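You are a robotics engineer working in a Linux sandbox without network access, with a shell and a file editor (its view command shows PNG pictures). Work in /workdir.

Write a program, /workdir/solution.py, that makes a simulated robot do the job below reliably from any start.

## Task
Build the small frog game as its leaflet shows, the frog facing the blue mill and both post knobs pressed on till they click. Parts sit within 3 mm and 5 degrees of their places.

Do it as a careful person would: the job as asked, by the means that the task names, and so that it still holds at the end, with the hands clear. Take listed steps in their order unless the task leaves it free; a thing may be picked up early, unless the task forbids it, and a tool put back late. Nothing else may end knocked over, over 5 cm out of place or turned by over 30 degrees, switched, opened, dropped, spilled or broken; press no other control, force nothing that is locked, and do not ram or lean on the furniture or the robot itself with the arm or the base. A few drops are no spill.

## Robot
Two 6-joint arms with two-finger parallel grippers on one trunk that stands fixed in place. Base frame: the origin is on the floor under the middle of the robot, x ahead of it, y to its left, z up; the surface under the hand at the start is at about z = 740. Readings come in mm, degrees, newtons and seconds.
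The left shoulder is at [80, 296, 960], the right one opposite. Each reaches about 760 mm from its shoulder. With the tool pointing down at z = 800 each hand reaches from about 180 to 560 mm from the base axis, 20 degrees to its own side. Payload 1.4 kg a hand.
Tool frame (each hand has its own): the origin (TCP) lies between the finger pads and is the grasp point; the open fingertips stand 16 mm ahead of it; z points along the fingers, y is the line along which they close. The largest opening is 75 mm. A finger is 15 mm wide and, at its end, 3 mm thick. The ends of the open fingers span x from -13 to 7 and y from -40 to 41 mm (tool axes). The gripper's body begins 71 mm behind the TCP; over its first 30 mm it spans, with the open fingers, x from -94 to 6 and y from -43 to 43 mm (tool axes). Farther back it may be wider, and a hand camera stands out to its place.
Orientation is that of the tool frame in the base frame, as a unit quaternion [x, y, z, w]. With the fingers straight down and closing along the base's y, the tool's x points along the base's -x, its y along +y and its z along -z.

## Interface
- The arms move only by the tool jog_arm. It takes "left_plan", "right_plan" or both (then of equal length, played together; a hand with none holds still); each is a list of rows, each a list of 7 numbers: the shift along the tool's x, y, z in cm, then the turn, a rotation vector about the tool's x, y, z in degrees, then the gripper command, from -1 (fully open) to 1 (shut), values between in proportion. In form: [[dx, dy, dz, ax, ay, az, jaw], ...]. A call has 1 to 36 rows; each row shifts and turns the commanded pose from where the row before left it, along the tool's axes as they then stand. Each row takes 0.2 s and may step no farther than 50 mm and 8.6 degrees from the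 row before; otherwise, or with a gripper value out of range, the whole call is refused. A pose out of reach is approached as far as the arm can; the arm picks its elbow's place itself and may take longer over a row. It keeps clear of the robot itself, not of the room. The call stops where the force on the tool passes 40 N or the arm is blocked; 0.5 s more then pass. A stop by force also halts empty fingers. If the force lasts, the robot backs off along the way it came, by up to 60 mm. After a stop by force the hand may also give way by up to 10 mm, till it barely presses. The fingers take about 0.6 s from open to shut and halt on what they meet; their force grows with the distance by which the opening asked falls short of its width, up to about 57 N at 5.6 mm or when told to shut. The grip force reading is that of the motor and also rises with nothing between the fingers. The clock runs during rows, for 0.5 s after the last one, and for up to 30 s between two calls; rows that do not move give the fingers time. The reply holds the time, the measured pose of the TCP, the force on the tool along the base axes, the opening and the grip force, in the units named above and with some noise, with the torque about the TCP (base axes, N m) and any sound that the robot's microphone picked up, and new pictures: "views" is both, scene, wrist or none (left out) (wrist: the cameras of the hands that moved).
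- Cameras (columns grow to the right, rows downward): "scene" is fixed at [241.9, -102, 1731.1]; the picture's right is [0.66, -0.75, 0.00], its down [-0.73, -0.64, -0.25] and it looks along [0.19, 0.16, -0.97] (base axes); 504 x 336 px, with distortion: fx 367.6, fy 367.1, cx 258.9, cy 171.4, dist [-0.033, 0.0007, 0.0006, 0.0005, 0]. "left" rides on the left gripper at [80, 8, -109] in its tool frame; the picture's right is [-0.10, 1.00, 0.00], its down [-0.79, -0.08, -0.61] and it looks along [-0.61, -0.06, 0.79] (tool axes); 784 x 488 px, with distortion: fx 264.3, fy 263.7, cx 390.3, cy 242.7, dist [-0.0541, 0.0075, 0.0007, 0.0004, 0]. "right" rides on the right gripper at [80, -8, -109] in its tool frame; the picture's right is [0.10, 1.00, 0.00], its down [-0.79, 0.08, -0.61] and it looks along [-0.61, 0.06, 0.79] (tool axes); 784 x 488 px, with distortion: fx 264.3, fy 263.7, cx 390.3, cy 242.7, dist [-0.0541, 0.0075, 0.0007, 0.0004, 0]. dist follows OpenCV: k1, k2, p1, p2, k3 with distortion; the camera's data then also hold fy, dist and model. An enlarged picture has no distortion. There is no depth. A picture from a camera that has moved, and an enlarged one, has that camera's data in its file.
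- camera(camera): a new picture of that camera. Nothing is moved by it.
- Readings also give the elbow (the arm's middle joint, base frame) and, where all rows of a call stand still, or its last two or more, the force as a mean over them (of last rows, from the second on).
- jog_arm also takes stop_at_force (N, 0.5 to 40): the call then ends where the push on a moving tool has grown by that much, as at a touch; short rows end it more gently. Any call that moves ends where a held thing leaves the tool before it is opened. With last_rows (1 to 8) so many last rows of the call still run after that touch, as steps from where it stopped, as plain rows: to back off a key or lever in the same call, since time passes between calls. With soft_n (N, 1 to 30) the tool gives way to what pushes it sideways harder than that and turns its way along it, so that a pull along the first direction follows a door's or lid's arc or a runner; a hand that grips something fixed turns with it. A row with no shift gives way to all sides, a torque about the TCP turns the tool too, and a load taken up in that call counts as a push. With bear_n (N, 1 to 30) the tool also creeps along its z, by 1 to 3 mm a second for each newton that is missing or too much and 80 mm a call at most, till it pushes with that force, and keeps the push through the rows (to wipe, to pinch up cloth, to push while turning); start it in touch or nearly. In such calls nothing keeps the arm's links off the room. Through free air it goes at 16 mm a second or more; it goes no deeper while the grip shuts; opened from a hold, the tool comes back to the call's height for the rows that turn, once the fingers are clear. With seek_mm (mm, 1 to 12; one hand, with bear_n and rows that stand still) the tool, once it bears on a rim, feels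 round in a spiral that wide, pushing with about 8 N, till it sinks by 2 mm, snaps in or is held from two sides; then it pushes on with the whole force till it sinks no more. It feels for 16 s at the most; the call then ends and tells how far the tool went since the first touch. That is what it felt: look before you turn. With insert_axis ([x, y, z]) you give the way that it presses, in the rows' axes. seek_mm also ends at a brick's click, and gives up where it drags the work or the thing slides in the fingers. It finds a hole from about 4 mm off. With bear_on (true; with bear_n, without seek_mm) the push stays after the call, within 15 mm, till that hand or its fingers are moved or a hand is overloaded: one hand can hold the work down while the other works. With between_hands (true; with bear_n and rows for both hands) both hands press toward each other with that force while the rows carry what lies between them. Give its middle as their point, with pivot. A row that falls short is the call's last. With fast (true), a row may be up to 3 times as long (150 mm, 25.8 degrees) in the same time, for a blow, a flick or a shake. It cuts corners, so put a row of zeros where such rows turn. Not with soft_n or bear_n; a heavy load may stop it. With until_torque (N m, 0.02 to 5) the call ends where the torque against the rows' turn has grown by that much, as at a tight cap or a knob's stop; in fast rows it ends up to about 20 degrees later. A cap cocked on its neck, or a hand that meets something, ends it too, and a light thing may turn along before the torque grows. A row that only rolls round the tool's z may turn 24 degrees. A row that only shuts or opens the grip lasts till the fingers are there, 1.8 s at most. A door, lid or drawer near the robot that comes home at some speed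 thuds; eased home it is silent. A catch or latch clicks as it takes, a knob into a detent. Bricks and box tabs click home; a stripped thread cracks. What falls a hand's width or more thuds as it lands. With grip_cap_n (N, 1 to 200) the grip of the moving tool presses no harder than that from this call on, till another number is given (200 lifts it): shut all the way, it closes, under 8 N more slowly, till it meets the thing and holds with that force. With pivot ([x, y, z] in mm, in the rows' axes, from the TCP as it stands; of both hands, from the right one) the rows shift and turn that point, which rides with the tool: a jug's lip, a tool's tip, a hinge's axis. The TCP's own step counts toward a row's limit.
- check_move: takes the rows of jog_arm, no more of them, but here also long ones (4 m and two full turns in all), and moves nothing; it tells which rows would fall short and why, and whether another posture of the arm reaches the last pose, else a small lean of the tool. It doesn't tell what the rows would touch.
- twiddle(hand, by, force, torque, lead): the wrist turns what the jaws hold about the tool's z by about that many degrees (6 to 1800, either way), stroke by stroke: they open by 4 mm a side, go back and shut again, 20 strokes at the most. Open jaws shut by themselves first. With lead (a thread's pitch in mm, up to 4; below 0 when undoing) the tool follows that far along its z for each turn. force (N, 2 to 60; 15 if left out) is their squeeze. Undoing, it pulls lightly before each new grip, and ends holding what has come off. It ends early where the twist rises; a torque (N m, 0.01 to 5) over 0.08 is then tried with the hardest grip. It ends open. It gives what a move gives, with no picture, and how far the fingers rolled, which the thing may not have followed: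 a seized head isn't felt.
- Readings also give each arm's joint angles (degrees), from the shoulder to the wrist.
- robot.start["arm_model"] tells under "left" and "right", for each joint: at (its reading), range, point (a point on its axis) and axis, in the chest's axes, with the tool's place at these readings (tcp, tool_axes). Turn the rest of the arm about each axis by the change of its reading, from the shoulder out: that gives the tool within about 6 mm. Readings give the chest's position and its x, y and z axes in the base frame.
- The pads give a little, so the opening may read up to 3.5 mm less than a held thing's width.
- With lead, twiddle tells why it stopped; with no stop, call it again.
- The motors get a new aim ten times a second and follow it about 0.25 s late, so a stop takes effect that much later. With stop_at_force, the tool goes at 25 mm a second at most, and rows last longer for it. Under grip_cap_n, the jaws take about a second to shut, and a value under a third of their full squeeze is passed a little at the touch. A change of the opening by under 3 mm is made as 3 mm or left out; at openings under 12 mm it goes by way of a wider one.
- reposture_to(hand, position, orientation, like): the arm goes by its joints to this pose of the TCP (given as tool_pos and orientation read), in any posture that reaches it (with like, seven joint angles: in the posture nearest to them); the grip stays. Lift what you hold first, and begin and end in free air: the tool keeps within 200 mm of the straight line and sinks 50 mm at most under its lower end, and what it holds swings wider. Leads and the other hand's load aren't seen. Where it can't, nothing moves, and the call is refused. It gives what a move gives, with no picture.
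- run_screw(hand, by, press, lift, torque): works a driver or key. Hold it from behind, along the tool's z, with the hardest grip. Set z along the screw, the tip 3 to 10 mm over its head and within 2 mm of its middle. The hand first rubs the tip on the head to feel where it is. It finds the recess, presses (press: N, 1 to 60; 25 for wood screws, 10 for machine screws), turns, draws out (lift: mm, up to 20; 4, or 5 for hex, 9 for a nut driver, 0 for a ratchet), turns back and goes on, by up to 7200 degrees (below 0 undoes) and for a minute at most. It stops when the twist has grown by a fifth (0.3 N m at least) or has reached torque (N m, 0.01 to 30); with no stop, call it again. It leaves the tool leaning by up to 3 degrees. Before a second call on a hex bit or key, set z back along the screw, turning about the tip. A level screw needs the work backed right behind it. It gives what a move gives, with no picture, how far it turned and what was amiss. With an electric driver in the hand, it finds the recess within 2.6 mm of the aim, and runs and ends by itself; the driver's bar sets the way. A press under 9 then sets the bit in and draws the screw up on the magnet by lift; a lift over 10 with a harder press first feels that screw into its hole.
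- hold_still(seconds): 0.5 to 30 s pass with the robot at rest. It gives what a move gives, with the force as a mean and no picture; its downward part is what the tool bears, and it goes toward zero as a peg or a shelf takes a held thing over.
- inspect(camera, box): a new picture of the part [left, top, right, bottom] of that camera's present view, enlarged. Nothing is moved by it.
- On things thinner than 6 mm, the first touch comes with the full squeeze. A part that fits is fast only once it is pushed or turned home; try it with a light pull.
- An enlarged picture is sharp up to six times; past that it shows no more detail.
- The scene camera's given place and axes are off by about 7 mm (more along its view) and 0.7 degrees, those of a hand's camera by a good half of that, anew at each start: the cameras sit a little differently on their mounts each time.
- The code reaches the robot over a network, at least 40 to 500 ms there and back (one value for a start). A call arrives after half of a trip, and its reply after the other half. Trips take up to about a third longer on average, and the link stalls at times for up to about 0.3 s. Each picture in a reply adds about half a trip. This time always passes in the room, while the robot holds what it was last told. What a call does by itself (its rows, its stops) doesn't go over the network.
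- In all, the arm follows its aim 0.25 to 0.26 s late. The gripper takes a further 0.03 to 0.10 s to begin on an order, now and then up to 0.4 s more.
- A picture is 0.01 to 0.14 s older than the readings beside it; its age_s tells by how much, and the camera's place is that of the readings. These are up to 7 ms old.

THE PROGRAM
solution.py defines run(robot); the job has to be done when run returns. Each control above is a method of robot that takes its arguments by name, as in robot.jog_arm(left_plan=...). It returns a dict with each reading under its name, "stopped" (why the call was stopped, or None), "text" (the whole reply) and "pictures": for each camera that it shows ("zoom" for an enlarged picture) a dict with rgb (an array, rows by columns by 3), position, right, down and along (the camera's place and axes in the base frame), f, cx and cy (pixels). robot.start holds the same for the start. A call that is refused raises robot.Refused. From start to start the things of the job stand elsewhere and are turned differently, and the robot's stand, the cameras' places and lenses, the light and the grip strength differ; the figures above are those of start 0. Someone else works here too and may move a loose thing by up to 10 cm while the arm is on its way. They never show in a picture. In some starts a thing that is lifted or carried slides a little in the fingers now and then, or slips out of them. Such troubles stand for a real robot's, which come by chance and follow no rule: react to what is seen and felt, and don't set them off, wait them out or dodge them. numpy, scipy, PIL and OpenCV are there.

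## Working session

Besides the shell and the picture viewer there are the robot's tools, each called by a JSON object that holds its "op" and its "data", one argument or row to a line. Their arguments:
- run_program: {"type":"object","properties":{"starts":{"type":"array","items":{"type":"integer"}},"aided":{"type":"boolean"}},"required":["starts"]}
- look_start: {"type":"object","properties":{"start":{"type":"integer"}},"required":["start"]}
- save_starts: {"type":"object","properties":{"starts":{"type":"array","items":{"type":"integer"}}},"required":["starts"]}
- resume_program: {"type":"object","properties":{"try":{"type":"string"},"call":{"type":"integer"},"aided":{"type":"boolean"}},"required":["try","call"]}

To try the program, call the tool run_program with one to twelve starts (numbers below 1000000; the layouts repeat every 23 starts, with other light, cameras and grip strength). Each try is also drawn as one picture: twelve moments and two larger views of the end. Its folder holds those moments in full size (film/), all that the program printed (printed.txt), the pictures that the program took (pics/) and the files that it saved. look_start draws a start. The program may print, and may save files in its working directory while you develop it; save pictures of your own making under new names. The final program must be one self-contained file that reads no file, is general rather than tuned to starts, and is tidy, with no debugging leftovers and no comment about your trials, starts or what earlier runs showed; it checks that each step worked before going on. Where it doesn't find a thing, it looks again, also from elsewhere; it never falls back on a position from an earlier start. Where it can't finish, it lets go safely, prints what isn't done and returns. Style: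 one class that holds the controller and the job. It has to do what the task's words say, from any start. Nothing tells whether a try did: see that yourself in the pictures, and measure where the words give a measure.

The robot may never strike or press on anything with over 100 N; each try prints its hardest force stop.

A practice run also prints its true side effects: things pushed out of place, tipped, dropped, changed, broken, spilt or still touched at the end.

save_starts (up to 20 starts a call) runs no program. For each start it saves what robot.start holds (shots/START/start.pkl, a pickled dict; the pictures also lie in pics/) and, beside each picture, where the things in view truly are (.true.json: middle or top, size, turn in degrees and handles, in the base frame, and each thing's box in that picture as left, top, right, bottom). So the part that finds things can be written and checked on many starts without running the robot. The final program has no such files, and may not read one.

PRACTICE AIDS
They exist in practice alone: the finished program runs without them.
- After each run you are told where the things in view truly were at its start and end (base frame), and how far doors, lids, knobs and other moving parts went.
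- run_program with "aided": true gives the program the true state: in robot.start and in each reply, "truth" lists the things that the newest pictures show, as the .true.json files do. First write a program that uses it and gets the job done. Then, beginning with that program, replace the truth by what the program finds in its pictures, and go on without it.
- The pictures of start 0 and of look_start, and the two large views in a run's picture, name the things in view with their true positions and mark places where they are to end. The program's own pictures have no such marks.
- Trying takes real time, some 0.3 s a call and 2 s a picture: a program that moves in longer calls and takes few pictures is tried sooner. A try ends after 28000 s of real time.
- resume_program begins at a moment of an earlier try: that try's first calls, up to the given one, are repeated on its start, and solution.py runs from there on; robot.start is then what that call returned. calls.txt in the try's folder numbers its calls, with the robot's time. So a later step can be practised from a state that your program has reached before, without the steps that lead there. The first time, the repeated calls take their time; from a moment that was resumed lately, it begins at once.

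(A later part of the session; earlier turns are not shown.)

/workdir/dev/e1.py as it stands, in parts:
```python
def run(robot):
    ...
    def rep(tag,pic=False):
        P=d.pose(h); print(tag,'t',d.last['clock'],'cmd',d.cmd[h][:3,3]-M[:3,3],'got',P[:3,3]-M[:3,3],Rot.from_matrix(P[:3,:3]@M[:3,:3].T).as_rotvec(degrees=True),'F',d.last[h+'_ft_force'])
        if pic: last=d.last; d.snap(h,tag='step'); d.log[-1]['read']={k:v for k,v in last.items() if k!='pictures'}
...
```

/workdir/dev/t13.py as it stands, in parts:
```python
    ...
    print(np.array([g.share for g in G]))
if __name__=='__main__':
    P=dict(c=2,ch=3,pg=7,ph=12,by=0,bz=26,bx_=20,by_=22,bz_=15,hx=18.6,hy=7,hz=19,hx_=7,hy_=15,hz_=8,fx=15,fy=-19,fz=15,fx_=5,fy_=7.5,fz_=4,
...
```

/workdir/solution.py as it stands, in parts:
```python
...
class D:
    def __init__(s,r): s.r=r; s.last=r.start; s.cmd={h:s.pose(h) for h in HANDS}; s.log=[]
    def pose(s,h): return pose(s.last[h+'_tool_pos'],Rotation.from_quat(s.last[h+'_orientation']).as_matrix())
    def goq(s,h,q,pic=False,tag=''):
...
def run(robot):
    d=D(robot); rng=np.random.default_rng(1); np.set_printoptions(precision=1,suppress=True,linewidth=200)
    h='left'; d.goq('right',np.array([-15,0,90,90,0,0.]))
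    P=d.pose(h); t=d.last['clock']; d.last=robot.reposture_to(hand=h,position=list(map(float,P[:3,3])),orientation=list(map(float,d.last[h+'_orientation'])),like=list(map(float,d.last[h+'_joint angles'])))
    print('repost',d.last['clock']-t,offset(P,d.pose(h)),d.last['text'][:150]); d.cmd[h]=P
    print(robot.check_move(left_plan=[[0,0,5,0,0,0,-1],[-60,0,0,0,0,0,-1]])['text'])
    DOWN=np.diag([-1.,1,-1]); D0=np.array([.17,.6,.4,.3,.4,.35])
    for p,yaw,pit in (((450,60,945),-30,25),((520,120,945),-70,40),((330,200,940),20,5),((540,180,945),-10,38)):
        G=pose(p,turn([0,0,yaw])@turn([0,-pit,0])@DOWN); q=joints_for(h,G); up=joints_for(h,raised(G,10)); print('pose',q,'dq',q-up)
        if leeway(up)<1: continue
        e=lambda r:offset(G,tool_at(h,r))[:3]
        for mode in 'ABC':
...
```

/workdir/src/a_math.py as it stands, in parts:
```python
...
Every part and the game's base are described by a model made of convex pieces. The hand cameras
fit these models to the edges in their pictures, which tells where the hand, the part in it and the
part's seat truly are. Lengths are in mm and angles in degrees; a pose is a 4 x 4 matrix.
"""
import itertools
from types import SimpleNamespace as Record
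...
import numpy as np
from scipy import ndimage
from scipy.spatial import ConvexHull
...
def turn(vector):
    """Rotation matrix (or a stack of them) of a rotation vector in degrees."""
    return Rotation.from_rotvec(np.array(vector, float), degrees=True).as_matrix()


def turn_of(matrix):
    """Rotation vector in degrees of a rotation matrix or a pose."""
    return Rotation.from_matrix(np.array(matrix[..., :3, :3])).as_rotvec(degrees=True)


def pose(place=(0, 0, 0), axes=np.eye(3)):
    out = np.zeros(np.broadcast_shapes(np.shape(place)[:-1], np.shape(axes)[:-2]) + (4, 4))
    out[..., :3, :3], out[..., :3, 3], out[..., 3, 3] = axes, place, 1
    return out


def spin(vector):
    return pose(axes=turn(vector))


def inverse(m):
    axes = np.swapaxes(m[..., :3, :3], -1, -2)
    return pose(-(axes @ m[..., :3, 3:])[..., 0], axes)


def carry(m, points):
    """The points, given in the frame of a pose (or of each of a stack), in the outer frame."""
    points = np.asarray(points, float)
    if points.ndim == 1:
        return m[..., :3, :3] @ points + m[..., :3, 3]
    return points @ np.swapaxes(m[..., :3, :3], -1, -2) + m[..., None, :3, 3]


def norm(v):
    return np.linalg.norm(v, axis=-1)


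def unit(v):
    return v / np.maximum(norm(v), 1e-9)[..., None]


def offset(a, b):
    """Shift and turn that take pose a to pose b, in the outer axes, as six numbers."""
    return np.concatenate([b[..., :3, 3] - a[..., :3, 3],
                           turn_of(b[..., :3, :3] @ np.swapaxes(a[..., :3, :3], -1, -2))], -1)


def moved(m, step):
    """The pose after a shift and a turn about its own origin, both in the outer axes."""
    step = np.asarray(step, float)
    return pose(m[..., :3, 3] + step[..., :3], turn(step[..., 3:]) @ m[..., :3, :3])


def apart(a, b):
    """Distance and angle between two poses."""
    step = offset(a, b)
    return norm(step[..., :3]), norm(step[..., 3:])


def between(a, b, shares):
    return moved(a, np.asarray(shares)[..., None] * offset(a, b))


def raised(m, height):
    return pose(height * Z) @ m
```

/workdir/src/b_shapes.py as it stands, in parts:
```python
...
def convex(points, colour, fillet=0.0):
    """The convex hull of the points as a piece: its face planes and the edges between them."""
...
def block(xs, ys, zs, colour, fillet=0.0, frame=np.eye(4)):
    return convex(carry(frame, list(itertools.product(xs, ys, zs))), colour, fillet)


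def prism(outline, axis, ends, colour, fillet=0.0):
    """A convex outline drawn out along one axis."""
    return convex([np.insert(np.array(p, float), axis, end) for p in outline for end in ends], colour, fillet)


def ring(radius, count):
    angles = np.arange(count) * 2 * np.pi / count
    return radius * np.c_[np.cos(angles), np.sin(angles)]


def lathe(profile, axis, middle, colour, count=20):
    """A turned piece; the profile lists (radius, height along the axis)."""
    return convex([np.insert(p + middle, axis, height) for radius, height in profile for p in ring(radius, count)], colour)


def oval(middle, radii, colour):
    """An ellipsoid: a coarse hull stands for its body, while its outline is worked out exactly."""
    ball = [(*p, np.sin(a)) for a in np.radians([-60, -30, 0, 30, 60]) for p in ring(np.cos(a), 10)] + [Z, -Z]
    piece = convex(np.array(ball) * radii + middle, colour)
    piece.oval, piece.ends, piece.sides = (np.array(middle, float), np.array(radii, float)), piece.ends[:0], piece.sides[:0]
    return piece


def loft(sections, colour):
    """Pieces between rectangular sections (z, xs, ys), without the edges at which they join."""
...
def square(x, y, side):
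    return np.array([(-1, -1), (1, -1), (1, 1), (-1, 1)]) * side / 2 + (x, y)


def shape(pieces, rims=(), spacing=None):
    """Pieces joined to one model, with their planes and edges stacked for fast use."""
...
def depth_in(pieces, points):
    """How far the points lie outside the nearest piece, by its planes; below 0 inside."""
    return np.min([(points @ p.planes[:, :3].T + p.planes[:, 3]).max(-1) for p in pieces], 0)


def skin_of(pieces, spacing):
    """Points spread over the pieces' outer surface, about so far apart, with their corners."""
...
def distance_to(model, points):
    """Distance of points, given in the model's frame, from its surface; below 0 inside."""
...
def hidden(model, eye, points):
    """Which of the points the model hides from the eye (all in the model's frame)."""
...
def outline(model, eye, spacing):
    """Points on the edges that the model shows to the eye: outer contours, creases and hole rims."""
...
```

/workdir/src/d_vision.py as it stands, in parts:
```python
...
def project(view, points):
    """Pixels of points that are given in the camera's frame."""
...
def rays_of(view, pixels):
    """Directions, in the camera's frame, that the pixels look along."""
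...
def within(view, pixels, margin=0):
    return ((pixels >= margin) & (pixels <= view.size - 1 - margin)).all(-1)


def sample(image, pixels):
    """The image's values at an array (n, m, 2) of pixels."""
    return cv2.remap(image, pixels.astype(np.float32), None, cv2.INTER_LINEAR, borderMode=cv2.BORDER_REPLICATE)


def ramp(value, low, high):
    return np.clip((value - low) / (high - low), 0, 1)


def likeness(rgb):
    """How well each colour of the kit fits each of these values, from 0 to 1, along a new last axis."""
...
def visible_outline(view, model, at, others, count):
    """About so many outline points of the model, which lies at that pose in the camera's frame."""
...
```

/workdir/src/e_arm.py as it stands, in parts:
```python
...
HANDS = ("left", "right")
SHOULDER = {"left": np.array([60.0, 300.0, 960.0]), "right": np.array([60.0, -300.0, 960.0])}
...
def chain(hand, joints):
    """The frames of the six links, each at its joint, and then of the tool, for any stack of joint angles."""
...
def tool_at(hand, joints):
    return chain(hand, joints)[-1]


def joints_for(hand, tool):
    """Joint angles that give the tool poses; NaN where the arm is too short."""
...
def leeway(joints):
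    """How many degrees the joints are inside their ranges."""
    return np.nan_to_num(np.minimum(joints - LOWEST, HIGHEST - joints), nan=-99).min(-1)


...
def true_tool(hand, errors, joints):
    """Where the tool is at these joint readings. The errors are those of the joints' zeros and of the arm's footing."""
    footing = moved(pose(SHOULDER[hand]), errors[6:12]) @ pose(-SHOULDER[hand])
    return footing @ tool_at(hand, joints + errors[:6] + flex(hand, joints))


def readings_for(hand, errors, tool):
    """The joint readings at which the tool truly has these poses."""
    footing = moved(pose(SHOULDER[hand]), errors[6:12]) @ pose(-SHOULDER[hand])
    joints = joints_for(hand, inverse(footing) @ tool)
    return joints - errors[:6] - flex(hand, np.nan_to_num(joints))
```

```bash
cd /workdir; export OMP_NUM_THREADS=1; cat > src/c_kit.py <<'E'
# ---------------------------------------------------------------- the kit
# A model stands on z = 0. The base's x runs along its width and its tall posts are at +y.

TABLE, DECK, RAIL = 740.0, 44.0, 134.0
HALF_TURN = [np.eye(4), spin(180 * Z)]


def peg(x, half, top):
    return convex([(x + a * w, b * w, z) for a in (-1, 1) for b in (-1, 1)
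                   for w, z in ((half - 1.9, 0), (half, 2), (half, top))], YELLOW)


def slot_wall(middle, side, gap, width, top):
    """Section of one wall of a slot in the base, with its lead-in at the top."""
    return [(middle + side * a, z) for a, z in
            ((gap, DECK), (gap + width, DECK), (gap + width, top), (gap + 2, top), (gap, top - 3))]


def base_shape():
    pieces = [block((-110, 110), (-95, 95), (30, DECK), GREEN, 0.2), block((-110, 110), (-87, 95), (0, 30), RED, 0.5),
              block((-102, 102), (-95, -87), (0, 14), RED, 0.5)]
    rims = [rim(square(0, 30, 15.1), DECK, GREEN), rim(ring(15.1, 24) + (0, -50), DECK, GREEN)]
    for s in (-1, 1):
        pieces += [block((s * 88, s * 110), (-95, -73), (DECK, DECK + 30), RED, 0.8),
                   block((s * 88, s * 110), (73, 95), (DECK, RAIL), RED, 0.8),
                   lathe([(4, RAIL), (4, 154), (1.5, 157)], 2, (s * 99, 84), WOOD, 16)]
        for t in (-1, 1):
            pieces += [prism(slot_wall(s * 99, t, 4.5, 5, DECK + 30), 1, (-73, -65), RED),
                       prism(slot_wall(s * 99, t, 4.5, 5, DECK + 30), 1, (65, 73), RED),
                       prism(slot_wall(84, t, 4.5, 5, DECK + 86), 0, (s * 80, s * 88), RED),
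                       prism(slot_wall(-50, t, 3, 5, DECK + 29), 0, (s * 19, s * 23), YELLOW)]
        rims += [rim(ring(15.1, 24) + (s * 58, 30), DECK, GREEN), rim(square(s * 41, -50, 9.1), DECK, GREEN),
                 rim(square(s * 75, -50, 9.1), DECK, GREEN)]
    return shape(pieces, rims)


def frog_shape():
    pieces = [peg(0, 7, 16), oval((0, 0.3, 25.3), (21.1, 22.3, 16.3), YELLOW),
              block((-15.8, 15.8), (-33, -11), (20.1, 24.7), YELLOW, 1.5),
              block((-15.9, 15.9), (0, 26.1), (-2.8, 2.8), YELLOW, 1.5, pose((0, -32.3, 44.9), turn(-18.7 * X))),
              block((-12.8, 12.8), (-23.9, -12), (24.5, 37.8), PLAIN, 1.5)]
    for s in (-1, 1):
        pieces += [oval((s * 19, 8, 19.3), (6.6, 14.9, 9), YELLOW), oval((s * 16, -20, 15.1), (5, 7.9, 3.9), YELLOW),
                   oval((s * 10, -16.4, 46.6), (5.4, 5.4, 5.4), YELLOW)]
    return shape(pieces, spacing=3)


def mill_shape():
    return shape([lathe([(2.2, -27), (2.5, -26.7), (2.5, 26.7), (2.2, 27)], 0, (0, 12.7), PLAIN, 12)]
                 + [block((-17.5, 17.5), (-17, 17), (-1, 1), BLUE, 0.2, pose(12.7 * Z, turn(a * X))) for a in (45, -45)], spacing=3)


def bridge_shape():
    return shape([block((-22.8, 22.8), (-5.6, 5.6), (31.5, 40), YELLOW, 1.3)] + [peg(x, 4, 11.4) for x in (-17, 17)]
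                 + [block((x - 5.9, x + 5.9), (-5.9, 5.9), (11.4, 31.5), YELLOW, 0.6) for x in (-17, 17)], spacing=3)


def sun_shape():
    return shape([peg(0, 5, 11.4), block((-9, 9), (-6, 6), (11.4, 15.5), YELLOW, 0.8),
                  lathe([(18.7, -5.1), (20, -3.9), (20, 3.9), (18.7, 5.1)], 1, (0, 32.9), YELLOW, 24)], spacing=3)


def knob_shape():
    return shape([lathe([(10.7, 0), (10.7, 12)], 2, (0, 0), CREAM, 24),
                  lathe([(10.5, 12), (11.5, 15.6), (8.2, 23.1), (2, 26)], 2, (0, 0), CREAM, 24)], spacing=3)


def rail_shape():
    return shape([block((-112, 112), (-12, 12), (0, 13), GREEN, 0.2)],
                 [rim(outline, 13, GREEN) for outline in (square(0, 0, 11), ring(4.6, 16) + (99, 0), ring(4.6, 16) - (99, 0))], 5)


def board_holder_shape():
    return shape([block((-75, 75), (-52.5, 52.5), (0, 10), WOOD, 0.8)]
                 + [block((x - 7.7, x + 7.7), (y + s * 5, y + s * 11.5), (10, 28), WOOD, 0.5)
                    for x in (-45.3, 45.3) for y in (-38, 0, 38) for s in (-1, 1)])


def peg_holder_shape():
    holes = [square(0, 5, 15.2), square(0, 75, 11.2)] + [square(x, y, 9.2) for x in (-17, 17) for y in (-98, -53)]
    return shape([block((-30, 30), (-115, 95), (0, 24), WOOD, 0.2), block((-30, 30), (95, 115), (0, 11), WOOD, 0.2)],
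                 [rim(hole, 24, WOOD) for hole in holes])


def described(model, colour, same=(np.eye(4),), **more):
    """The model with its main colour, the turns that leave it looking the same, and what else is known of it."""
    vars(model).update(colour_of=colour, same=np.array(same), **more)
    return model


# seats: the part's poses on the base. lift: how far above its seat it first meets the base.
# pinches: where it may be gripped, each (middle, closing axis, width, what that grip costs).
# rests: turns from upright in which it may be put on the table, each with a cost.
KIT = {
    "base": described(base_shape(), GREEN),
    "board holder": described(board_holder_shape(), WOOD, HALF_TURN),
    "peg holder": described(peg_holder_shape(), WOOD),
    "frog": described(frog_shape(), YELLOW, seats=[pose((0, 30, DECK - 11))], lift=11),
    "mill": described(mill_shape(), BLUE, [half @ pose(12.7 * Z) @ spin(a * X) @ pose(-12.7 * Z)
                                           for half in HALF_TURN for a in (0, 90, 180, 270)],
                      seats=[pose((0, -50, DECK + 22.5 - 12.7))], lift=9),
    "bridge": described(bridge_shape(), YELLOW, HALF_TURN, seats=[pose((x, -50, DECK - 11.4)) for x in (58, -58)], lift=11.4),
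    "side board": described(shape([prism([(-72, 0), (72, 0), (72, 70), (42, 70), (-72, 30)], 1, (-4, 4), RED, 0.2)], spacing=5), RED,
                            seats=[pose((x, 0, DECK), turn(90 * Z)) for x in (99, -99)], lift=30),
    "back board": described(shape([block((-87, 87), (-4, 4), (0, 89), CREAM, 0.5)], spacing=5), CREAM, HALF_TURN,
                            seats=[pose((0, 84, DECK))], lift=90),
    "rail": described(rail_shape(), GREEN, HALF_TURN, seats=[pose((0, 84, RAIL))], lift=23),
    "knob": described(knob_shape(), CREAM, [spin(a * Z) for a in range(0, 360, 15)],
                      seats=[pose((x, 84, RAIL + 13)) for x in (99, -99)], lift=10),
    "sun": described(sun_shape(), YELLOW, HALF_TURN, seats=[pose((0, 84, RAIL + 13 - 11.4))], lift=11.4),
}
ORDER = ("frog", "mill", "bridge", "bridge", "side board", "side board", "back board", "rail", "knob", "knob", "sun")


# ---------------------------------------------------------------- the gripper, in the tool's frame

WIDEST = 75.1
FINGER = ((15.5, (-5, 5.5), (0, 2.3)), (-12, (-26, 6.5), (0, 7)), (-52, (-70, 6.5), (4, 23.5)), (-68, (-94, 6.5), (5, 24)))


def fingers(gap, sections=FINGER):
    return [piece for s in (-1, 1) for piece in loft([(z, xs, s * (gap / 2 + np.array(ys))) for z, xs, ys in sections], DARK)]


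@functools.lru_cache(None)
def gripper(gap):
    """What the gripper hides from its camera."""
    return shape(fingers(gap) + [block((-100, 14), (-62, 62), (-66, -170), DARK)])


@functools.lru_cache(None)
def hand_balls(gap):
    """Points on the fingers and balls round the rest of the hand, as rows of x, y, z and radius."""
    near, far = skin_of(fingers(gap, FINGER[:2]), 4.5), skin_of(fingers(gap, FINGER[1:]), 9)
    body = [(x, y, -85, 18) for x in np.linspace(-80, -8, 5) for y in np.linspace(-30, 30, 4)]
    body += [(-44, 0, z, 36) for z in (-115, -140)] + [(-44, 0, -175, 50)]
    body += [(x, 0, -122, 12) for x in (0, 20, 40, 60)] + [(84, y, -113, 15) for y in (-7, 7)]
    return np.vstack([np.c_[near, np.zeros(len(near))], np.c_[far, np.ones(len(far))], body])
E
sed -i 's/^import itertools/import functools\nimport itertools/' src/a_math.py
cat > src/f_find.py <<'E'
# ---------------------------------------------------------------- finding things

def sheet(view, model, at, grow=0):
    """A mask of the pixels that the model covers; it lies at that pose in the camera's frame."""
    mask = np.zeros(view.rgb.shape[:2], np.uint8)
    for piece in model.pieces:
        points = carry(at, piece.points)
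        if points[:, 2].max() > 20:
            pixels = np.clip(project(view, points), -4000, 4000)
            cv2.fillConvexPoly(mask, cv2.convexHull(np.int32(np.round(pixels))), 1)
    return cv2.dilate(mask, np.ones((2 * grow + 1,) * 2, np.uint8))


def table_grid(cell):
    """Points over the part of the table that the arms can reach, as an array (x, y, 3)."""
    return np.moveaxis(np.array(np.meshgrid(np.arange(140, 780, cell), np.arange(-540, 540, cell), [TABLE], indexing="ij")), 0, -1)[:, :, 0]


def votes(views, maps, points):
    """The mean of the views' maps at the points, and by how many views each point is seen."""
    total, count = 0.0, 0.0
    for view, values in zip(views, maps):
        inside = carry(inverse(view.camera), points)
        pixels = project(view, inside)
        seen = within(view, pixels, 2) & (inside[..., 2] > 0.45 * norm(inside)) & (norm(inside) < 620)
        seen = seen * sample(view.free, pixels)
        total, count = total + seen * sample(values, pixels), count + seen
    return total / np.maximum(count, 1e-6), count


def standing_poses(model, views, slices, height, count):
    """Upright poses at which the model's level slices, each (colour, z), best match the views' colours."""
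    cell = 4.0
    grid = table_grid(cell)
    side = np.arange(-int(model.radius / cell) - 4, int(model.radius / cell) + 5) * cell
    patch = np.stack(np.meshgrid(side, side, [0.0], indexing="ij"), -1)[:, :, 0]
    scores, yaws = 0.0, np.arange(0, 360 // len(model.same), 4)
    for colour, z in slices:
        mean, seen = votes(views, [np.ascontiguousarray(view.like[..., colour]) for view in views], grid + (height + z) * Z)
        depth = depth_in([p for p in model.pieces if p.colour == colour], patch + z * Z)
        inside, beside = ramp(depth, 2, -2), (depth > 5) & (depth < 17)
        stamp = np.float32(inside / inside.sum() - beside / beside.sum())
        middle = (len(side) - 1) / 2
        scores = scores + np.array([
            cv2.filter2D(np.float32((mean - 0.3) * np.minimum(seen, 1)), -1,
                         cv2.warpAffine(stamp, cv2.getRotationMatrix2D((middle, middle), float(yaw), 1), stamp.shape),
                         borderType=cv2.BORDER_CONSTANT) for yaw in yaws])
    peaks = np.argwhere(scores == ndimage.maximum_filter(scores, (9, 7, 7), mode="wrap"))
    peaks = peaks[np.argsort(-scores[tuple(peaks.T)])[:count]]
    return [pose(grid[i, j] + height * Z, turn(yaws[k] * Z)) for k, i, j in peaks]


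def shifted_to_match(view, model, at, reach):
    """The pose swung about the camera, by up to reach pixels, so that its outline best parts its colours from the rest."""
    line = visible_outline(view, model, inverse(view.camera) @ at, view.hand, 300)
    keep = (line.kind == 1) & (line.colour != PLAIN)
    if keep.sum() < 5:
        return at
    pixels, colours = project(view, line.points[keep]), line.colour[keep]
    normals = unit(project(view, line.points[keep] + 0.05 * line.across[keep]) - pixels)
    shifts = np.array(list(itertools.product(np.linspace(-reach, reach, 31), repeat=2)))
    inner, outer = (np.clip(pixels + shifts[:, None] + k * max(1, reach / 30) * normals, 0, view.size - 1).astype(int) for k in (-1.5, 2.5))
    gains = (view.like[inner[..., 1], inner[..., 0], colours] - view.like[outer[..., 1], outer[..., 0], colours]).sum(1)
    before, after = rays_of(view, pixels.mean(0) + [(0, 0), shifts[gains.argmax()]])
    return view.camera @ spin(np.degrees(np.cross(before, after))) @ inverse(view.camera) @ at
E
cat > src/g_robot.py <<'E'
# ---------------------------------------------------------------- the controller and the job

FRICTION = np.array([0.17, 0.6, 0.4, 0.3, 0.4, 0.35])       # degrees by which a moving joint trails its aim
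PARKED = {"left": np.array([12.0, -12, 100, 80, 0, 0]), "right": np.array([-12.0, -12, 100, 80, 0, 0])}
BODY = shape([block((-200, 115), (-370, 370), (0, 985), DARK)])
TURNS = Rotation.random(12000, random_state=0).as_matrix()


class Trouble(Exception):
    """A step did not work."""


class FrogGame:
    """Drives the two arms, keeps a map of the table and builds the game."""

    def __init__(self, robot):
        self.robot = robot
        self.random = np.random.default_rng(0)
        self.things = []
        self.base = None
        self.sightings = []
        self.base_places = []
        self.arms = {hand: Record(name=hand, errors=np.zeros(18), bias=np.zeros(6), sense=np.zeros(6), adrift=True,
                                  jaw=-1.0, held=None, grip=None, balance=np.ones(3), lookouts=None) for hand in HANDS}
        self.note(robot.start)
        for arm in self.arms.values():
            arm.aim = arm.read
            arm.told_mount = arm.mount = inverse(arm.read) @ make_view(robot.start["pictures"][arm.name]).camera

    # ------------------------------------------------------------ moving

    def note(self, reply):
        """Takes the readings of a reply."""
        self.reply = reply
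        for hand, arm in self.arms.items():
            if hand + "_tool_pos" in reply:
                arm.read = pose(reply[hand + "_tool_pos"], Rotation.from_quat(reply[hand + "_orientation"]).as_matrix())
                arm.joints, arm.gap = joints_for(hand, arm.read), reply[hand + "_finger_gap"]
                arm.force, arm.angles = np.array(reply[hand + "_ft_force"]), reply[hand + "_joint angles"]

    def tool(self, arm, joints=None):
        """The tool's true pose."""
        return true_tool(arm.name, arm.errors, arm.joints if joints is None else joints)

    def joints(self, arm, tools):
        return readings_for(arm.name, arm.errors, tools)

    def play(self, arm, path, **options):
        """Leads the joints through the path, a row a step, aiming ahead by their friction. Tells whether it ran to its end."""
        turned_at, aims = arm.joints, []
        for joints in path:
            moving = np.abs(joints - turned_at) > 0.1
            arm.sense = np.where(moving, np.sign(joints - turned_at), arm.sense)
            turned_at = np.where(moving, joints, turned_at)
            aims.append(tool_at(arm.name, joints + arm.bias + arm.sense * FRICTION))
        rows = []
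        for aim in aims:
            count = int(max(np.array(apart(arm.aim, aim)) / (48, 8.3))) + 1
            for goal in between(arm.aim, aim, np.arange(1, count + 1) / count):
                step, arm.aim = inverse(arm.aim) @ goal, goal
                rows.append([*(step[:3, 3] / 10).tolist(), *turn_of(step).tolist(), arm.jaw])
        for first in range(0, len(rows), 36):
            if not self.jog(arm, rows[first:first + 36], **options):
                return False
        return True

    def jog(self, arm, rows, **options):
        self.note(self.robot.jog_arm(**{arm.name + "_plan": rows}, **options))
        if self.reply["stopped"] or "out of reach" in self.reply["text"]:
            arm.aim, arm.adrift, arm.sense = arm.read, True, np.zeros(6)
            return False
        return True

    def anchor(self, arm):
        """After a stop the robot's aim is not known exactly: sets it anew, to where the arm stands."""
        if arm.adrift:
            try:
                aim = arm.read
                self.note(self.robot.reposture_to(hand=arm.name, position=aim[:3, 3].tolist(), like=list(arm.angles),
                                                  orientation=Rotation.from_matrix(aim[:3, :3]).as_quat().tolist()))
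                arm.aim, arm.adrift, arm.sense = aim, False, np.zeros(6)
            except self.robot.Refused:
                pass

    def learn_bias(self, arm, wanted, rate):
        arm.bias = np.clip(arm.bias + rate * (wanted - arm.joints), -1.5, 1.5)

    def set_gap(self, arm, gap):
        arm.jaw = float(np.clip(1 - 2 * gap / WIDEST, -1, 1))
        self.jog(arm, [[0, 0, 0, 0, 0, 0, arm.jaw]] * 2)

    # ------------------------------------------------------------ keeping clear

    def room(self, balls, skip=(), things=None, beyond=25.0):
        """The least room round each set of balls (..., n, 4), up to beyond."""
        points, radii = balls[..., :3], balls[..., 3]
        room = np.minimum(points[..., 2] - TABLE, beyond + radii)
        low, high = points.reshape(-1, 3).min(0), points.reshape(-1, 3).max(0)
        for thing in self.things if things is None else things:
            middle, reach = carry(thing.pose, thing.model.middle), thing.model.radius + beyond + radii.max()
            if not any(thing is other for other in skip) and norm(middle - np.clip(middle, low, high)) < reach:
                inside = carry(inverse(thing.pose), points)
                near = (np.abs(inside - thing.model.middle) < (thing.model.high - thing.model.middle + beyond + radii[..., None])).all(-1)
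                if near.any():
                    room[near] = np.minimum(room[near], distance_to(thing.model, inside[near]))
        room = np.minimum(room, norm(points - np.clip(points, BODY.low, BODY.high)))
        return (room - radii).min(-1)

    def balls_at(self, tools, gap, load=None):
        """The balls of the hand, and the points of its load, at these tool poses."""
        balls = hand_balls(round(gap))
        if load is not None:
            balls = np.vstack([balls, np.c_[load, np.zeros(len(load))]])
        points = carry(tools, balls[:, :3])
        return np.concatenate([points, np.broadcast_to(balls[:, 3:], points.shape[:-1] + (1,))], -1)

    def room_between_arms(self, arm, joints):
        other = self.arms[HANDS[arm.name == "left"]]
        bones = []
        for hand, angles in ((arm.name, joints), (other.name, other.joints)):
            frames = chain(hand, angles)
            bones.append(np.stack([carry(frames[k], point) for k, point in (
                (2, (0, 0, 0)), (2, (0, 0, 85)), (2, (0, 0, 170)), (3, (0, 0, 0)), (4, (0, 0, 0)),
                (6, (-44, 0, -90)), (6, (50, 0, -109)), (6, (-10, 0, -20)))], -2))
        return norm(bones[0][..., None, :] - bones[1]).min((-1, -2)) - 130

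    def room_on(self, arm, joints):
        """The least room round the arm and its load at each of these postures."""
        load = carry(arm.grip, arm.held.model.skin[::2]) if arm.held else None
        balls = self.balls_at(self.tool(arm, joints), arm.gap, load)
        return np.minimum(self.room(balls, [arm.held]), self.room_between_arms(arm, joints))

    def steps(self, arm, corners, length):
        """Postures along straight joint moves through the corners, so many mm (or a sixth as many degrees) apart."""
        fine = np.vstack([np.linspace(a, b, 40)[:-1] for a, b in zip(corners, corners[1:])] + [corners[-1]])
        tools = tool_at(arm.name, fine)
        far, angle = apart(tools[:-1], tools[1:])
        way = np.r_[0, np.cumsum(np.maximum(far, 6 * angle) + 1e-6)]
        marks = np.linspace(0, way[-1], int(way[-1] / length) + 2)
        return np.stack([np.interp(marks, way, column) for column in fine.T], 1), marks

    def route(self, arm, goal):
        """Corners of a short joint path to the goal that keeps clear of everything."""
        start = arm.joints
        ends = np.minimum(self.room_on(arm, np.array([start, goal])), 14) - 1.5

        def clear(corners):
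            path, marks = self.steps(arm, corners, 9)
            needed = np.minimum(14, np.minimum(ends[0] + 0.12 * marks, ends[1] + 0.12 * (marks[-1] - marks)))
            return (leeway(path) > min(0, *leeway(path[[0, -1]])) - 0.5).all() and all(
                (self.room_on(arm, path[k::4]) >= needed[k::4]).all() for k in range(min(4, len(path))))

        def above(joints, height):
            risen = self.joints(arm, raised(self.tool(arm, joints), height))
            return risen if leeway(risen) > 0 else joints + height * np.array([0, -0.2, 0.12, 0.04, 0, 0])

        heights = sorted(itertools.product((0, 30, 70, 120, 180), repeat=2), key=sum)
        options = [[start, above(start, a), above(goal, b), goal] for a, b in heights]
        for _ in range(150):
            a, b = self.random.uniform(10, 180, 2)
            wander = self.random.normal(size=(2, 6)) * (5, 4, 4, 5, 8, 10)
            options.append([start, above(start, a) + wander[0] * a / 120, above(goal, b) + wander[1] * b / 120, goal])
        for corners in options:
            if clear(corners):
                return corners
        return None

    def travel(self, arm, goal):
        """Takes the arm to these joint readings through free air."""
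        self.anchor(arm)
        corners = self.route(arm, goal)
        if corners is None:
            other = self.arms[HANDS[arm.name == "left"]]
            if np.abs(other.joints - PARKED[other.name]).max() < 5 or goal is PARKED[arm.name]:
                raise Trouble("no clear way for the %s arm" % arm.name)
            self.travel(other, PARKED[other.name])
            return self.travel(arm, goal)
        path, _ = self.steps(arm, corners, 30 if arm.held else 40)
        path = np.vstack([path[:1] + (path[1] - path[0]) / 3, path[1:-1], path[-1:] + (path[-2] - path[-1]) / 4, path[-1:]])
        if not self.play(arm, path):
            raise Trouble("the %s arm was stopped on its way" % arm.name)
        self.learn_bias(arm, goal, 0.25)

    # ------------------------------------------------------------ looking

    def view_of(self, arm, picture):
        view = make_view(picture, arm.balance)
        view.arm, view.joints, view.sense = arm, joints_for(arm.name, view.camera @ inverse(arm.told_mount)), arm.sense
        view.camera = self.camera(arm, view.joints, view.sense)
        view.hand = [(gripper(round(arm.gap)), inverse(self.mount(arm)))]
        view.like = likeness(view.rgb)
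        view.free = np.float32(1 - sheet(view, *view.hand[0], 3))
        return view

    def mount(self, arm, errors=None):
        return arm.mount @ moved(np.eye(4), (arm.errors if errors is None else errors)[12:])

    def camera(self, arm, joints, sense=0, errors=None):
        """The camera's true pose. The gears' play leaves a link a little behind its motor."""
        errors = arm.errors if errors is None else errors
        return true_tool(arm.name, errors, joints - sense * PLAY) @ self.mount(arm, errors)

    def see(self, arm):
        arm.view = self.view_of(arm, self.robot.camera(camera=arm.name)["pictures"][arm.name])
        return arm.view

    def zoom(self, arm, point, radius):
        """An enlarged picture of a ball round the point."""
        inside = carry(inverse(self.camera(arm, arm.joints)), point)
        wide = arm.view
        half = np.clip(radius * wide.focal[0] * norm(inside) / max(inside[2], 30) ** 2, 41, 240) * wide.size / wide.size[1]
        middle = np.clip(project(wide, inside), half, wide.size - half)
        box = [int(value) for value in (*(middle - half), *(middle + half))]
        return self.view_of(arm, self.robot.inspect(camera=arm.name, box=box)["pictures"]["zoom"])

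    def sight(self, view, but=None):
        """The view, its camera's pose and all that may hide something in it."""
        others = [(model, view.camera @ at) for model, at in view.hand]
        return view, view.camera, others + [(t.model, t.pose) for t in self.things if t is not but]

    def calibrate_mount(self, arm):
        """Finds the camera's place on the hand from the open fingers' outline."""
        self.see(arm)
        views = [self.zoom(arm, carry(self.tool(arm), (0, 0, -10)), 44)]
        result = fit(shape(fingers(arm.gap, FINGER[:3])), np.eye(4), [(view, arm.mount, []) for view in views], 8, (5, 0.4), 900)
        if result.share > 0.2:
            arm.mount = inverse(result.pose) @ arm.mount

    def calibrate(self):
        """Finds the arms' errors and the base's places that best explain all sightings of the base."""
        groups = [(arm, [s for s in self.sightings if s.arm is arm]) for arm in self.arms.values()]
        groups = [(arm, Record(**{key: np.array([vars(s)[key] for s in group]) for key in ("joints", "sense", "seen", "place")}))
                  for arm, group in groups if group]
        doubt = np.r_[[1, 1, 1, 2.5, 2.5, 2.5], [12, 5, 5, 0.6, 1.2, 0.5], [1, 1, 1, 0.4, 0.4, 0.4]]
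        middle = pose(60 * Z)

        def misses(values):
            places = values[18 * len(groups):].reshape(-1, 3)
            bases = pose(np.c_[places[:, :2], np.full(len(places), TABLE)], turn(places[:, 2:] * Z))
            out = []
            for (arm, group), errors in zip(groups, values[:18 * len(groups)].reshape(-1, 18)):
                seen = self.camera(arm, group.joints, group.sense, errors) @ group.seen
                out += [(offset(bases[group.place] @ middle, seen @ middle) / np.repeat((0.6, 0.15), 3)).ravel(), errors / doubt]
            return np.concatenate(out)

        start = np.r_[np.ravel([arm.errors for arm, _ in groups]), np.ravel(self.base_places)]
        solution = least_squares(misses, start, loss="soft_l1", f_scale=2.0, x_scale="jac", max_nfev=12)
        for (arm, _), errors in zip(groups, solution.x[:18 * len(groups)].reshape(-1, 18)):
            arm.errors = errors
        self.base_places = list(solution.x[18 * len(groups):].reshape(-1, 3))
        x, y, yaw = self.base_places[-1]
        self.move_base(pose((x, y, TABLE), turn(yaw * Z)))
        return solution.cost

    def move_base(self, at):
        for thing in self.things:
            if thing.seat is not None:
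                thing.pose = at @ inverse(self.base.pose) @ thing.pose
        self.base.pose = at

    def add(self, kind, at):
        self.things.append(Record(kind=kind, model=KIT[kind], pose=at, seat=None))
        return self.things[-1]

    def find_base(self, view):
        """The base's pose as this view has it, or None."""
        model, sights = KIT["base"], [(view, view.camera, [o for o in self.sight(view, self.base)[2]])]
        results = []
        for start in ([self.base.pose] if self.base else []) + [None]:
            for at in [start] if start is not None else standing_poses(model, [view], ((GREEN, DECK - 3), (RED, DECK + 15), (RED, DECK + 65)), 0, 4):
                results += [fit(model, guess, sights, 20) for guess in (at, shifted_to_match(view, model, at, 30))]
            best = max(results, key=lambda result: result.score * result.share)
            if best.share > 0.42 and best.points > 120:
                return fit(model, best.pose, sights, 4, count=1500).pose
        return None

    def sight_base(self, view):
        """Uses the base in this view to calibrate the arms; notices when the base has been moved."""
        at = self.find_base(view)
        if at is None:
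            return False
        place = np.r_[at[:2, 3], np.degrees(np.arctan2(at[1, 0], at[0, 0]))]
        if self.base is None:
            self.base, self.base_places, self.misfit = self.add("base", at), [place], 0.0
        sighting = Record(arm=view.arm, joints=view.joints, sense=view.sense, seen=inverse(view.camera) @ at, place=len(self.base_places) - 1)
        self.sightings.append(sighting)
        before = [arm.errors for arm in self.arms.values()], list(self.base_places)
        misfit = self.calibrate()
        if misfit > self.misfit + 25:
            for arm, errors in zip(self.arms.values(), before[0]):
                arm.errors = errors
            self.base_places, sighting.place = before[1] + [place], len(before[1])
            misfit = self.calibrate()
        self.misfit = misfit
        return True

    def lookouts(self, arm):
        """Postures high over the table from which the camera looks down."""
        if arm.lookouts is None:
            joints = self.random.uniform((-65, -15, 20, 5, -45, -110), (65, 65, 125, 98, 45, 110), (60000, 6))
            tools = tool_at(arm.name, joints)
            points = carry(tools, [(0, 62, -68), (0, -62, -68), (-94, 62, -68), (-94, -62, -68), (0, 41, 16), (0, -41, 16), (95, 0, -110)])
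            lowest = points[..., 2].min(1)
            good = (lowest > TABLE + 185) & (lowest < TABLE + 290) & (tools[:, 2, 2] < -0.65)
            good &= (points[..., 0].min(1) > 150) & (points[..., 0].max(1) < 650) & (np.abs(points[..., 1]).max(1) < 480)
            arm.lookouts = joints[good][:1500]
        return arm.lookouts

    def seen_from(self, arm, joints, points):
        """How well each point shows from each posture, from 0 to 1, and the directions in which it is seen."""
        cameras = self.camera(arm, joints)
        inside = carry(inverse(cameras), points)
        pixels = project(arm.view, inside)
        free = sample(cv2.erode(arm.view.free, np.ones((25, 25), np.uint8)), pixels) * within(arm.view, pixels, 35) * (inside[..., 2] > 80)
        ways = unit(points - cameras[:, None, :3, 3])
        return free * ramp(norm(inside), 560, 300) * ramp(-ways[..., 2], 0.45, 0.8), ways

    def tour(self, points, times, weights=1.0, most=8, arms=None):
        """Moves from lookout to lookout till each point has been seen so many times, from different sides.

        At each it yields the arm and how well each point shows from there.
        """
        lacking, earlier = np.full(len(points), float(times)), []
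        for _ in range(most):
            best = None
            for arm in arms or self.arms.values():
                joints = self.lookouts(arm)
                quality, ways = self.seen_from(arm, joints, points)
                gains = np.minimum(quality, lacking)
                for old_quality, old_ways in earlier:
                    gains *= 1 - np.minimum(2 * old_quality, 0.9) * ramp((ways * old_ways).sum(-1), 0.85, 0.97)
                gains = (gains * weights).sum(1) * (1 - 0.002 * np.abs(joints - arm.joints).max(1))
                for k in np.argsort(-gains)[:25]:
                    eye = self.camera(arm, joints[k])[:3, 3]
                    shown = ~np.any([hidden(t.model, carry(inverse(t.pose), eye), carry(inverse(t.pose), points))
                                     for t in self.things if t.model.radius > 80 and t.pose[2, 2] > 0.9] + [quality[k] == 0], 0)
                    gain = gains[k] * (quality[k] * lacking * shown).sum() / max((quality[k] * lacking).sum(), 1e-6)
                    if best is None or gain > best[0]:
                        best = gain, arm, joints[k], quality[k] * shown, ways[k]
            gain, arm, joints, quality, ways = best
            if gain < 0.15:
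                return
            self.travel(arm, joints)
            useful = quality * (lacking > 0.1)
            lacking = np.maximum(lacking - np.minimum(2 * quality, 1), 0)
            earlier.append((quality, ways))
            yield arm, useful

    def survey(self):
        """Calibrates both arms on the base and returns wide views of the whole table."""
        views = []
        grid = table_grid(50).reshape(-1, 3)
        for arm in self.arms.values():
            self.travel(arm, PARKED[arm.name] + (0, 10, -10, -15, 0, 0))
            self.calibrate_mount(arm)
        for arm in self.arms.values():
            self.travel(self.arms[HANDS[arm.name == "left"]], PARKED[HANDS[arm.name == "left"]])
            side = grid[(grid[:, 0] > 180) & (grid[:, 0] < 720) & (np.abs(grid[:, 1] - SHOULDER[arm.name][1] * 0.6) < 290)]
            for _ in self.tour(side, 3, most=6, arms=[arm]):
                views.append(self.see(arm))
                self.sight_base(views[-1])
            if self.base is None:
                continue
            corners = carry(self.base.pose, [(x, y, DECK + 35) for x in (-70, 70) for y in (-70, 50)])
            for _ in self.tour(corners, 7, most=7, arms=[arm]):
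                views.append(self.see(arm))
                self.sight_base(views[-1])
                if sum(s.arm is arm for s in self.sightings) >= 7:
                    break
        if self.base is None:
            raise Trouble("the base is not in sight")
        for view in views:
            view.camera = self.camera(view.arm, view.joints, view.sense)
        return views
E
sed -i 's/^from scipy import ndimage/from scipy import ndimage\nfrom scipy.optimize import least_squares/' src/a_math.py
sed -i 's/^HIGHEST = .*/&\nPLAY = np.array([0.15, 0.04, 0, 0, 0.03, 0.03])/' src/e_arm.py
cat > dev/e4.py <<'E'
import pickle, time
np.set_printoptions(precision=2,suppress=True,linewidth=200)
class Logged:
    def __init__(s,r): s.r=r; s.start=r.start; s.Refused=r.Refused; s.log=[]; s.truth={}
    def __getattr__(s,name):
        def call(**k):
            out=getattr(s.r,name)(**k); s.log.append((name,k,dict(out))); return out
        return call
def run(robot):
    L=Logged(robot); g=FrogGame(L); t=time.process_time()
    try:
        views=g.survey()
        print('survey',len(views),len(g.sightings),g.reply['clock'],time.process_time()-t,g.base_places,g.misfit)
        for a in g.arms.values(): print(a.errors,offset(a.told_mount,a.mount))
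        T={}
        for n,k,o in [(0,0,robot.start)]+L.log:
            for x in o.get('truth') or []: T[x['name'],tuple(np.round(np.array(x['centre'])/8))]=x
        b=[x for x in T.values() if 'base' in x['name']][-1]; M=g.base.pose@inverse(pose([*b['centre'][:2],740],turn(b['yaw']*Z)))
        small=[x for x in T.values() if any(k in x['name'] for k in('brass frog','mill','yellow','knob'))]
        pts=carry(M,[x['centre'] for x in small]); Z_=[]
        for arm,q in g.tour(pts,2):
            g.see(arm)
            for k in np.flatnonzero(q>.15): Z_.append((k,g.zoom(arm,pts[k],48)))
        def pack(v): return {**{k:x for k,x in vars(v).items() if k not in('like','arm','hand','rgb','free')},'arm':v.arm.name,'rgb':v.raw,'mount':g.mount(v.arm)}
        pickle.dump(dict(views=[pack(v) for v in views],zooms=[(k,pack(v)) for k,v in Z_],truth=list(T.values()),small=small,M=M,base=g.base.pose,errors={h:a.errors for h,a in g.arms.items()}),open('survey.pkl','wb'))
        print('done',len(Z_),g.reply['clock'],time.process_time()-t)
    finally: pickle.dump((robot.start,[(n,k,{a:b for a,b in o.items() if a!='pictures'}) for n,k,o in L.log]),open('log.pkl','wb'))
_mv=make_view
def make_view(p,b=np.ones(3)):
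    v=_mv(p,b); v.raw=p['rgb']; return v
E
cat > build.sh <<'E'
#!/bin/bash
# usage: build.sh [dev tail file]
cd /workdir; python3 - "$@" <<'P'
import sys,glob
parts=[open(f).read().strip('\n') for f in sorted(glob.glob('src/*.py'))+sys.argv[1:]]
out=parts[0]
for p in parts[1:]: out+=('\n\n' if p.startswith('    ') else '\n\n\n')+p
open('solution.py','w').write(out+'\n')
P
E
chmod +x build.sh; ./build.sh dev/e4.py
cat > dev/fake.py <<'E'
import pickle,time,sys
exec(open('/workdir/solution.py').read())
class Fake:
    class Refused(Exception): pass
    def __init__(s,st):
        s.start=pickle.load(open(f'/workdir/shots/{st}/start.pkl','rb')); s.P={h:pose(s.start[h+'_tool_pos'],Rotation.from_quat(s.start[h+'_orientation']).as_matrix()) for h in HANDS}; s.gap=dict(left=75.1,right=75.1); s.t=0
        s.M={h:inverse(s.P[h])@make_view(s.start['pictures'][h]).camera for h in HANDS}
    def rep(s):
        o=dict(s.start,stopped=None,text='',clock=s.t)
        for h in HANDS: o[h+'_tool_pos']=s.P[h][:3,3].copy(); o[h+'_orientation']=Rotation.from_matrix(s.P[h][:3,:3]).as_quat(); o[h+'_finger_gap']=s.gap[h]
        return o
    def jog_arm(s,**k):
        for h in HANDS:
            for r in k.get(h+'_plan',[]):
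                assert norm(r[:3])<=5 and norm(r[3:6])<=8.6; s.P[h]=s.P[h]@pose(np.array(r[:3])*10,turn(r[3:6])); s.gap[h]=(1-r[6])/2*75.1; s.t+=.2
        s.t+=.7; return s.rep()
    def reposture_to(s,**k): return s.rep()
    def camera(s,camera):
        C=s.P[camera]@s.M[camera]; return dict(pictures={camera:dict(s.start['pictures'][camera],position=C[:3,3],right=C[:3,0],down=C[:3,1],along=C[:3,2])})
    def inspect(s,camera,box): return dict(pictures=dict(zoom=s.camera(camera)['pictures'][camera]))
if __name__=='__main__':
    t=time.time(); g=FrogGame(Fake(0))
    g.find_base=lambda v: pose((455,20,740),turn(-90*Z))
    V=g.survey(); print(len(V),g.reply['clock'],time.time()-t)
    for v in V: print(v.arm.name,v.joints.round(),v.camera[:3,3].round())
E
python3 dev/fake.py
```

```text
14 56.00000000000021 10.457810163497925
left [-37.  36.  53.  88. -27.  50.] [ 414.  177. 1093.]
left [-9. 11. 85. 70. -9. 49.] [ 347.  361. 1057.]
left [-21.  47.  38.  84. -19. 105.] [ 594.  237. 1070.]
left [-34.   8.  90.  81.  27. -26.] [ 182.  137. 1080.]
left [-48.  35.  50.  73.   0. -93.] [ 283. -129. 1073.]
left [-28.  46.  40.  44.  -2. -80.] [ 487.  -59. 1038.]
left [ -25.   39.   43.   83.    9. -109.] [ 455.  -27. 1096.]
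right [28. 23. 72. 90.  2. 16.] [ 259. -164. 1058.]
right [-17.  30.  74.  69. -36.  83.] [ 463. -282. 1077.]
right [ 11.  48.  31.  92.  -7. 107.] [ 539.  -76. 1070.]
right [-19.   5.  93.  78.   0. -27.] [ 220. -423. 1049.]
right [   3.   42.   42.   87.   16. -103.] [ 564. -408. 1094.]
right [ 45.  50.  24.  82.  27. -60.] [ 462.  -79. 1108.]
right [ 59.  46.  35.  84.  29. -82.] [ 418.   30. 1113.]
```

{"op": "run_program", "data": {
  "starts": [11,12],
  "aided": true
}}

```text
start 11: the program ran to its end; ended at 93 s after 64 calls; force stops 0; side effects: none; picture: runs/014_start11/film.png
truly, at the start (base frame, mm): small frog game base middle [505.0, 20.0, 818.0], turned -90.0 degrees; brass frog middle [504.0, -232.0, 764.0], turned 14.0 degrees; blue mill middle [646.0, -91.0, 753.0], turned -65.0 degrees; yellow bridge middle [432.0, -254.0, 760.0], turned -83.0 degrees; sloping side board middle [552.0, 197.0, 785.0], turned -2.0 degrees; yellow bridge middle [316.0, -121.0, 760.0], turned 106.0 degrees; sloping side board middle [553.0, 235.0, 785.0], turned -2.0 degrees; lettered back board middle [554.0, 273.0, 794.0], turned -2.0 degrees; top rail middle [371.0, 20.0, 746.0], turned -92.0 degrees; yellow sun middle [588.0, -135.0, 752.0], turned 7.0 degrees; post knob middle [324.0, -23.0, 753.0], turned 60.0 degrees; post knob middle [467.0, 341.0, 753.0], turned 172.0 degrees; peg holder middle [465.0, -160.0, 752.0], turned -90.0 degrees; board holder middle [553.0, 235.0, 754.0], turned -2.0 degrees
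truly, at the end (base frame, mm): small frog game base middle [505.0, 20.0, 818.0], turned -90.0 degrees; brass frog middle [504.0, -232.0, 764.0], turned 14.0 degrees; blue mill middle [646.0, -91.0, 753.0], turned -65.0 degrees; yellow bridge middle [432.0, -254.0, 760.0], turned -83.0 degrees; sloping side board middle [552.0, 197.0, 785.0], turned -2.0 degrees; yellow bridge middle [316.0, -121.0, 760.0], turned 106.0 degrees; sloping side board middle [553.0, 235.0, 785.0], turned -2.0 degrees; lettered back board middle [554.0, 273.0, 794.0], turned -2.0 degrees; top rail middle [371.0, 20.0, 746.0], turned -92.0 degrees; yellow sun middle [588.0, -135.0, 752.0], turned 7.0 degrees; post knob middle [324.0, -23.0, 753.0], turned 60.0 degrees; post knob middle [467.0, 341.0, 753.0], turned 172.0 degrees; peg holder middle [465.0, -160.0, 752.0], turned -90.0 degrees; board holder middle [553.0, 235.0, 754.0], turned -2.0 degrees; frog game leaflet middle [835.0, -29.0, 873.0], turned -85.0 degrees; scrap tray middle [600.0, 570.0, 753.0], turned -90.0 degrees
survey 15 14 77.3 17.624257691 [array([498.87,  15.73, -90.16])] 46.67961263810716
[ 0.21  0.7   0.07  0.93  1.18 -3.91 -0.26 -0.23  1.21  0.47 -1.18  0.06 -0.04  1.   -1.01  0.1   0.13  0.01] [-1.66  0.74  2.48  0.21 -0.23  0.13]
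[-0.19  0.62 -0.82  2.2   0.52 -2.97  0.26  0.23 -2.98 -0.06 -0.81 -0.05  0.28 -0.63 -1.62 -0.27  0.07 -0.13] [ 4.92  1.52 -5.59 -0.03 -0.07 -0.05]
done 16 93.2 20.755000796999997

start 12: the program ran to its end; ended at 115 s after 69 calls; force stops 0; side effects: none; picture: runs/014_start12/film.png
truly, at the start (base frame, mm): small frog game base middle [472.0, -83.0, 818.0], turned -89.0 degrees; brass frog middle [263.0, 1.0, 763.0], turned 5.0 degrees; blue mill middle [406.0, -365.0, 753.0], turned 95.0 degrees; yellow bridge middle [474.0, -341.0, 760.0], turned -54.0 degrees; sloping side board middle [535.0, 70.0, 785.0], turned 5.0 degrees; yellow bridge middle [648.0, -308.0, 760.0], turned -144.0 degrees; sloping side board middle [532.0, 108.0, 785.0], turned 5.0 degrees; lettered back board middle [528.0, 146.0, 794.0], turned 5.0 degrees; top rail middle [318.0, -60.0, 746.0], turned -98.0 degrees; yellow sun middle [597.0, -254.0, 766.0], turned 34.0 degrees; post knob middle [413.0, 232.0, 753.0], turned 7.0 degrees; post knob middle [307.0, 190.0, 753.0], turned -138.0 degrees; peg holder middle [415.0, -260.0, 752.0], turned -90.0 degrees; board holder middle [532.0, 108.0, 754.0], turned 5.0 degrees
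truly, at the end (base frame, mm): small frog game base middle [472.0, -83.0, 818.0], turned -89.0 degrees; brass frog middle [263.0, 1.0, 763.0], turned 5.0 degrees; blue mill middle [406.0, -365.0, 753.0], turned 95.0 degrees; yellow bridge middle [474.0, -341.0, 760.0], turned -54.0 degrees; sloping side board middle [535.0, 70.0, 785.0], turned 5.0 degrees; yellow bridge middle [648.0, -308.0, 760.0], turned -144.0 degrees; sloping side board middle [532.0, 108.0, 785.0], turned 5.0 degrees; lettered back board middle [528.0, 146.0, 794.0], turned 5.0 degrees; top rail middle [318.0, -60.0, 746.0], turned -98.0 degrees; yellow sun middle [597.0, -254.0, 766.0], turned 34.0 degrees; post knob middle [413.0, 232.0, 753.0], turned 7.0 degrees; post knob middle [307.0, 190.0, 753.0], turned -138.0 degrees; board holder middle [532.0, 108.0, 754.0], turned 5.0 degrees; peg holder middle [415.0, -260.0, 752.0], turned -90.0 degrees; piston wing nut middle [430.0, 470.0, 751.0], turned -90.0 degrees; frog game leaflet middle [738.0, -27.0, 873.0], turned -89.0 degrees
survey 17 14 94.4 20.973992850000002 [array([472.27, -78.16, -88.91])] 92.57631262959352
[ 0.45 -0.09 -0.01  1.43 -0.16  0.93  4.42  0.8  -1.91  0.3  -0.72  0.11 -0.05  0.03 -0.13  0.09  0.11  0.14] [ 1.11  2.06  1.42 -0.12 -0.06  0.14]
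[-0.14  0.17  0.49 -2.22 -2.17  1.69 -4.42 -0.8   1.31 -0.07 -1.12 -0.04 -0.26 -0.15  0.06  0.27 -0.01  0.16] [-3.56 -1.86  0.33  0.29  0.04 -0.26]
done 15 114.5 24.491419045
```

```bash
cd /workdir; ls runs | tail -2
```

```text
014_start11
014_start12
```

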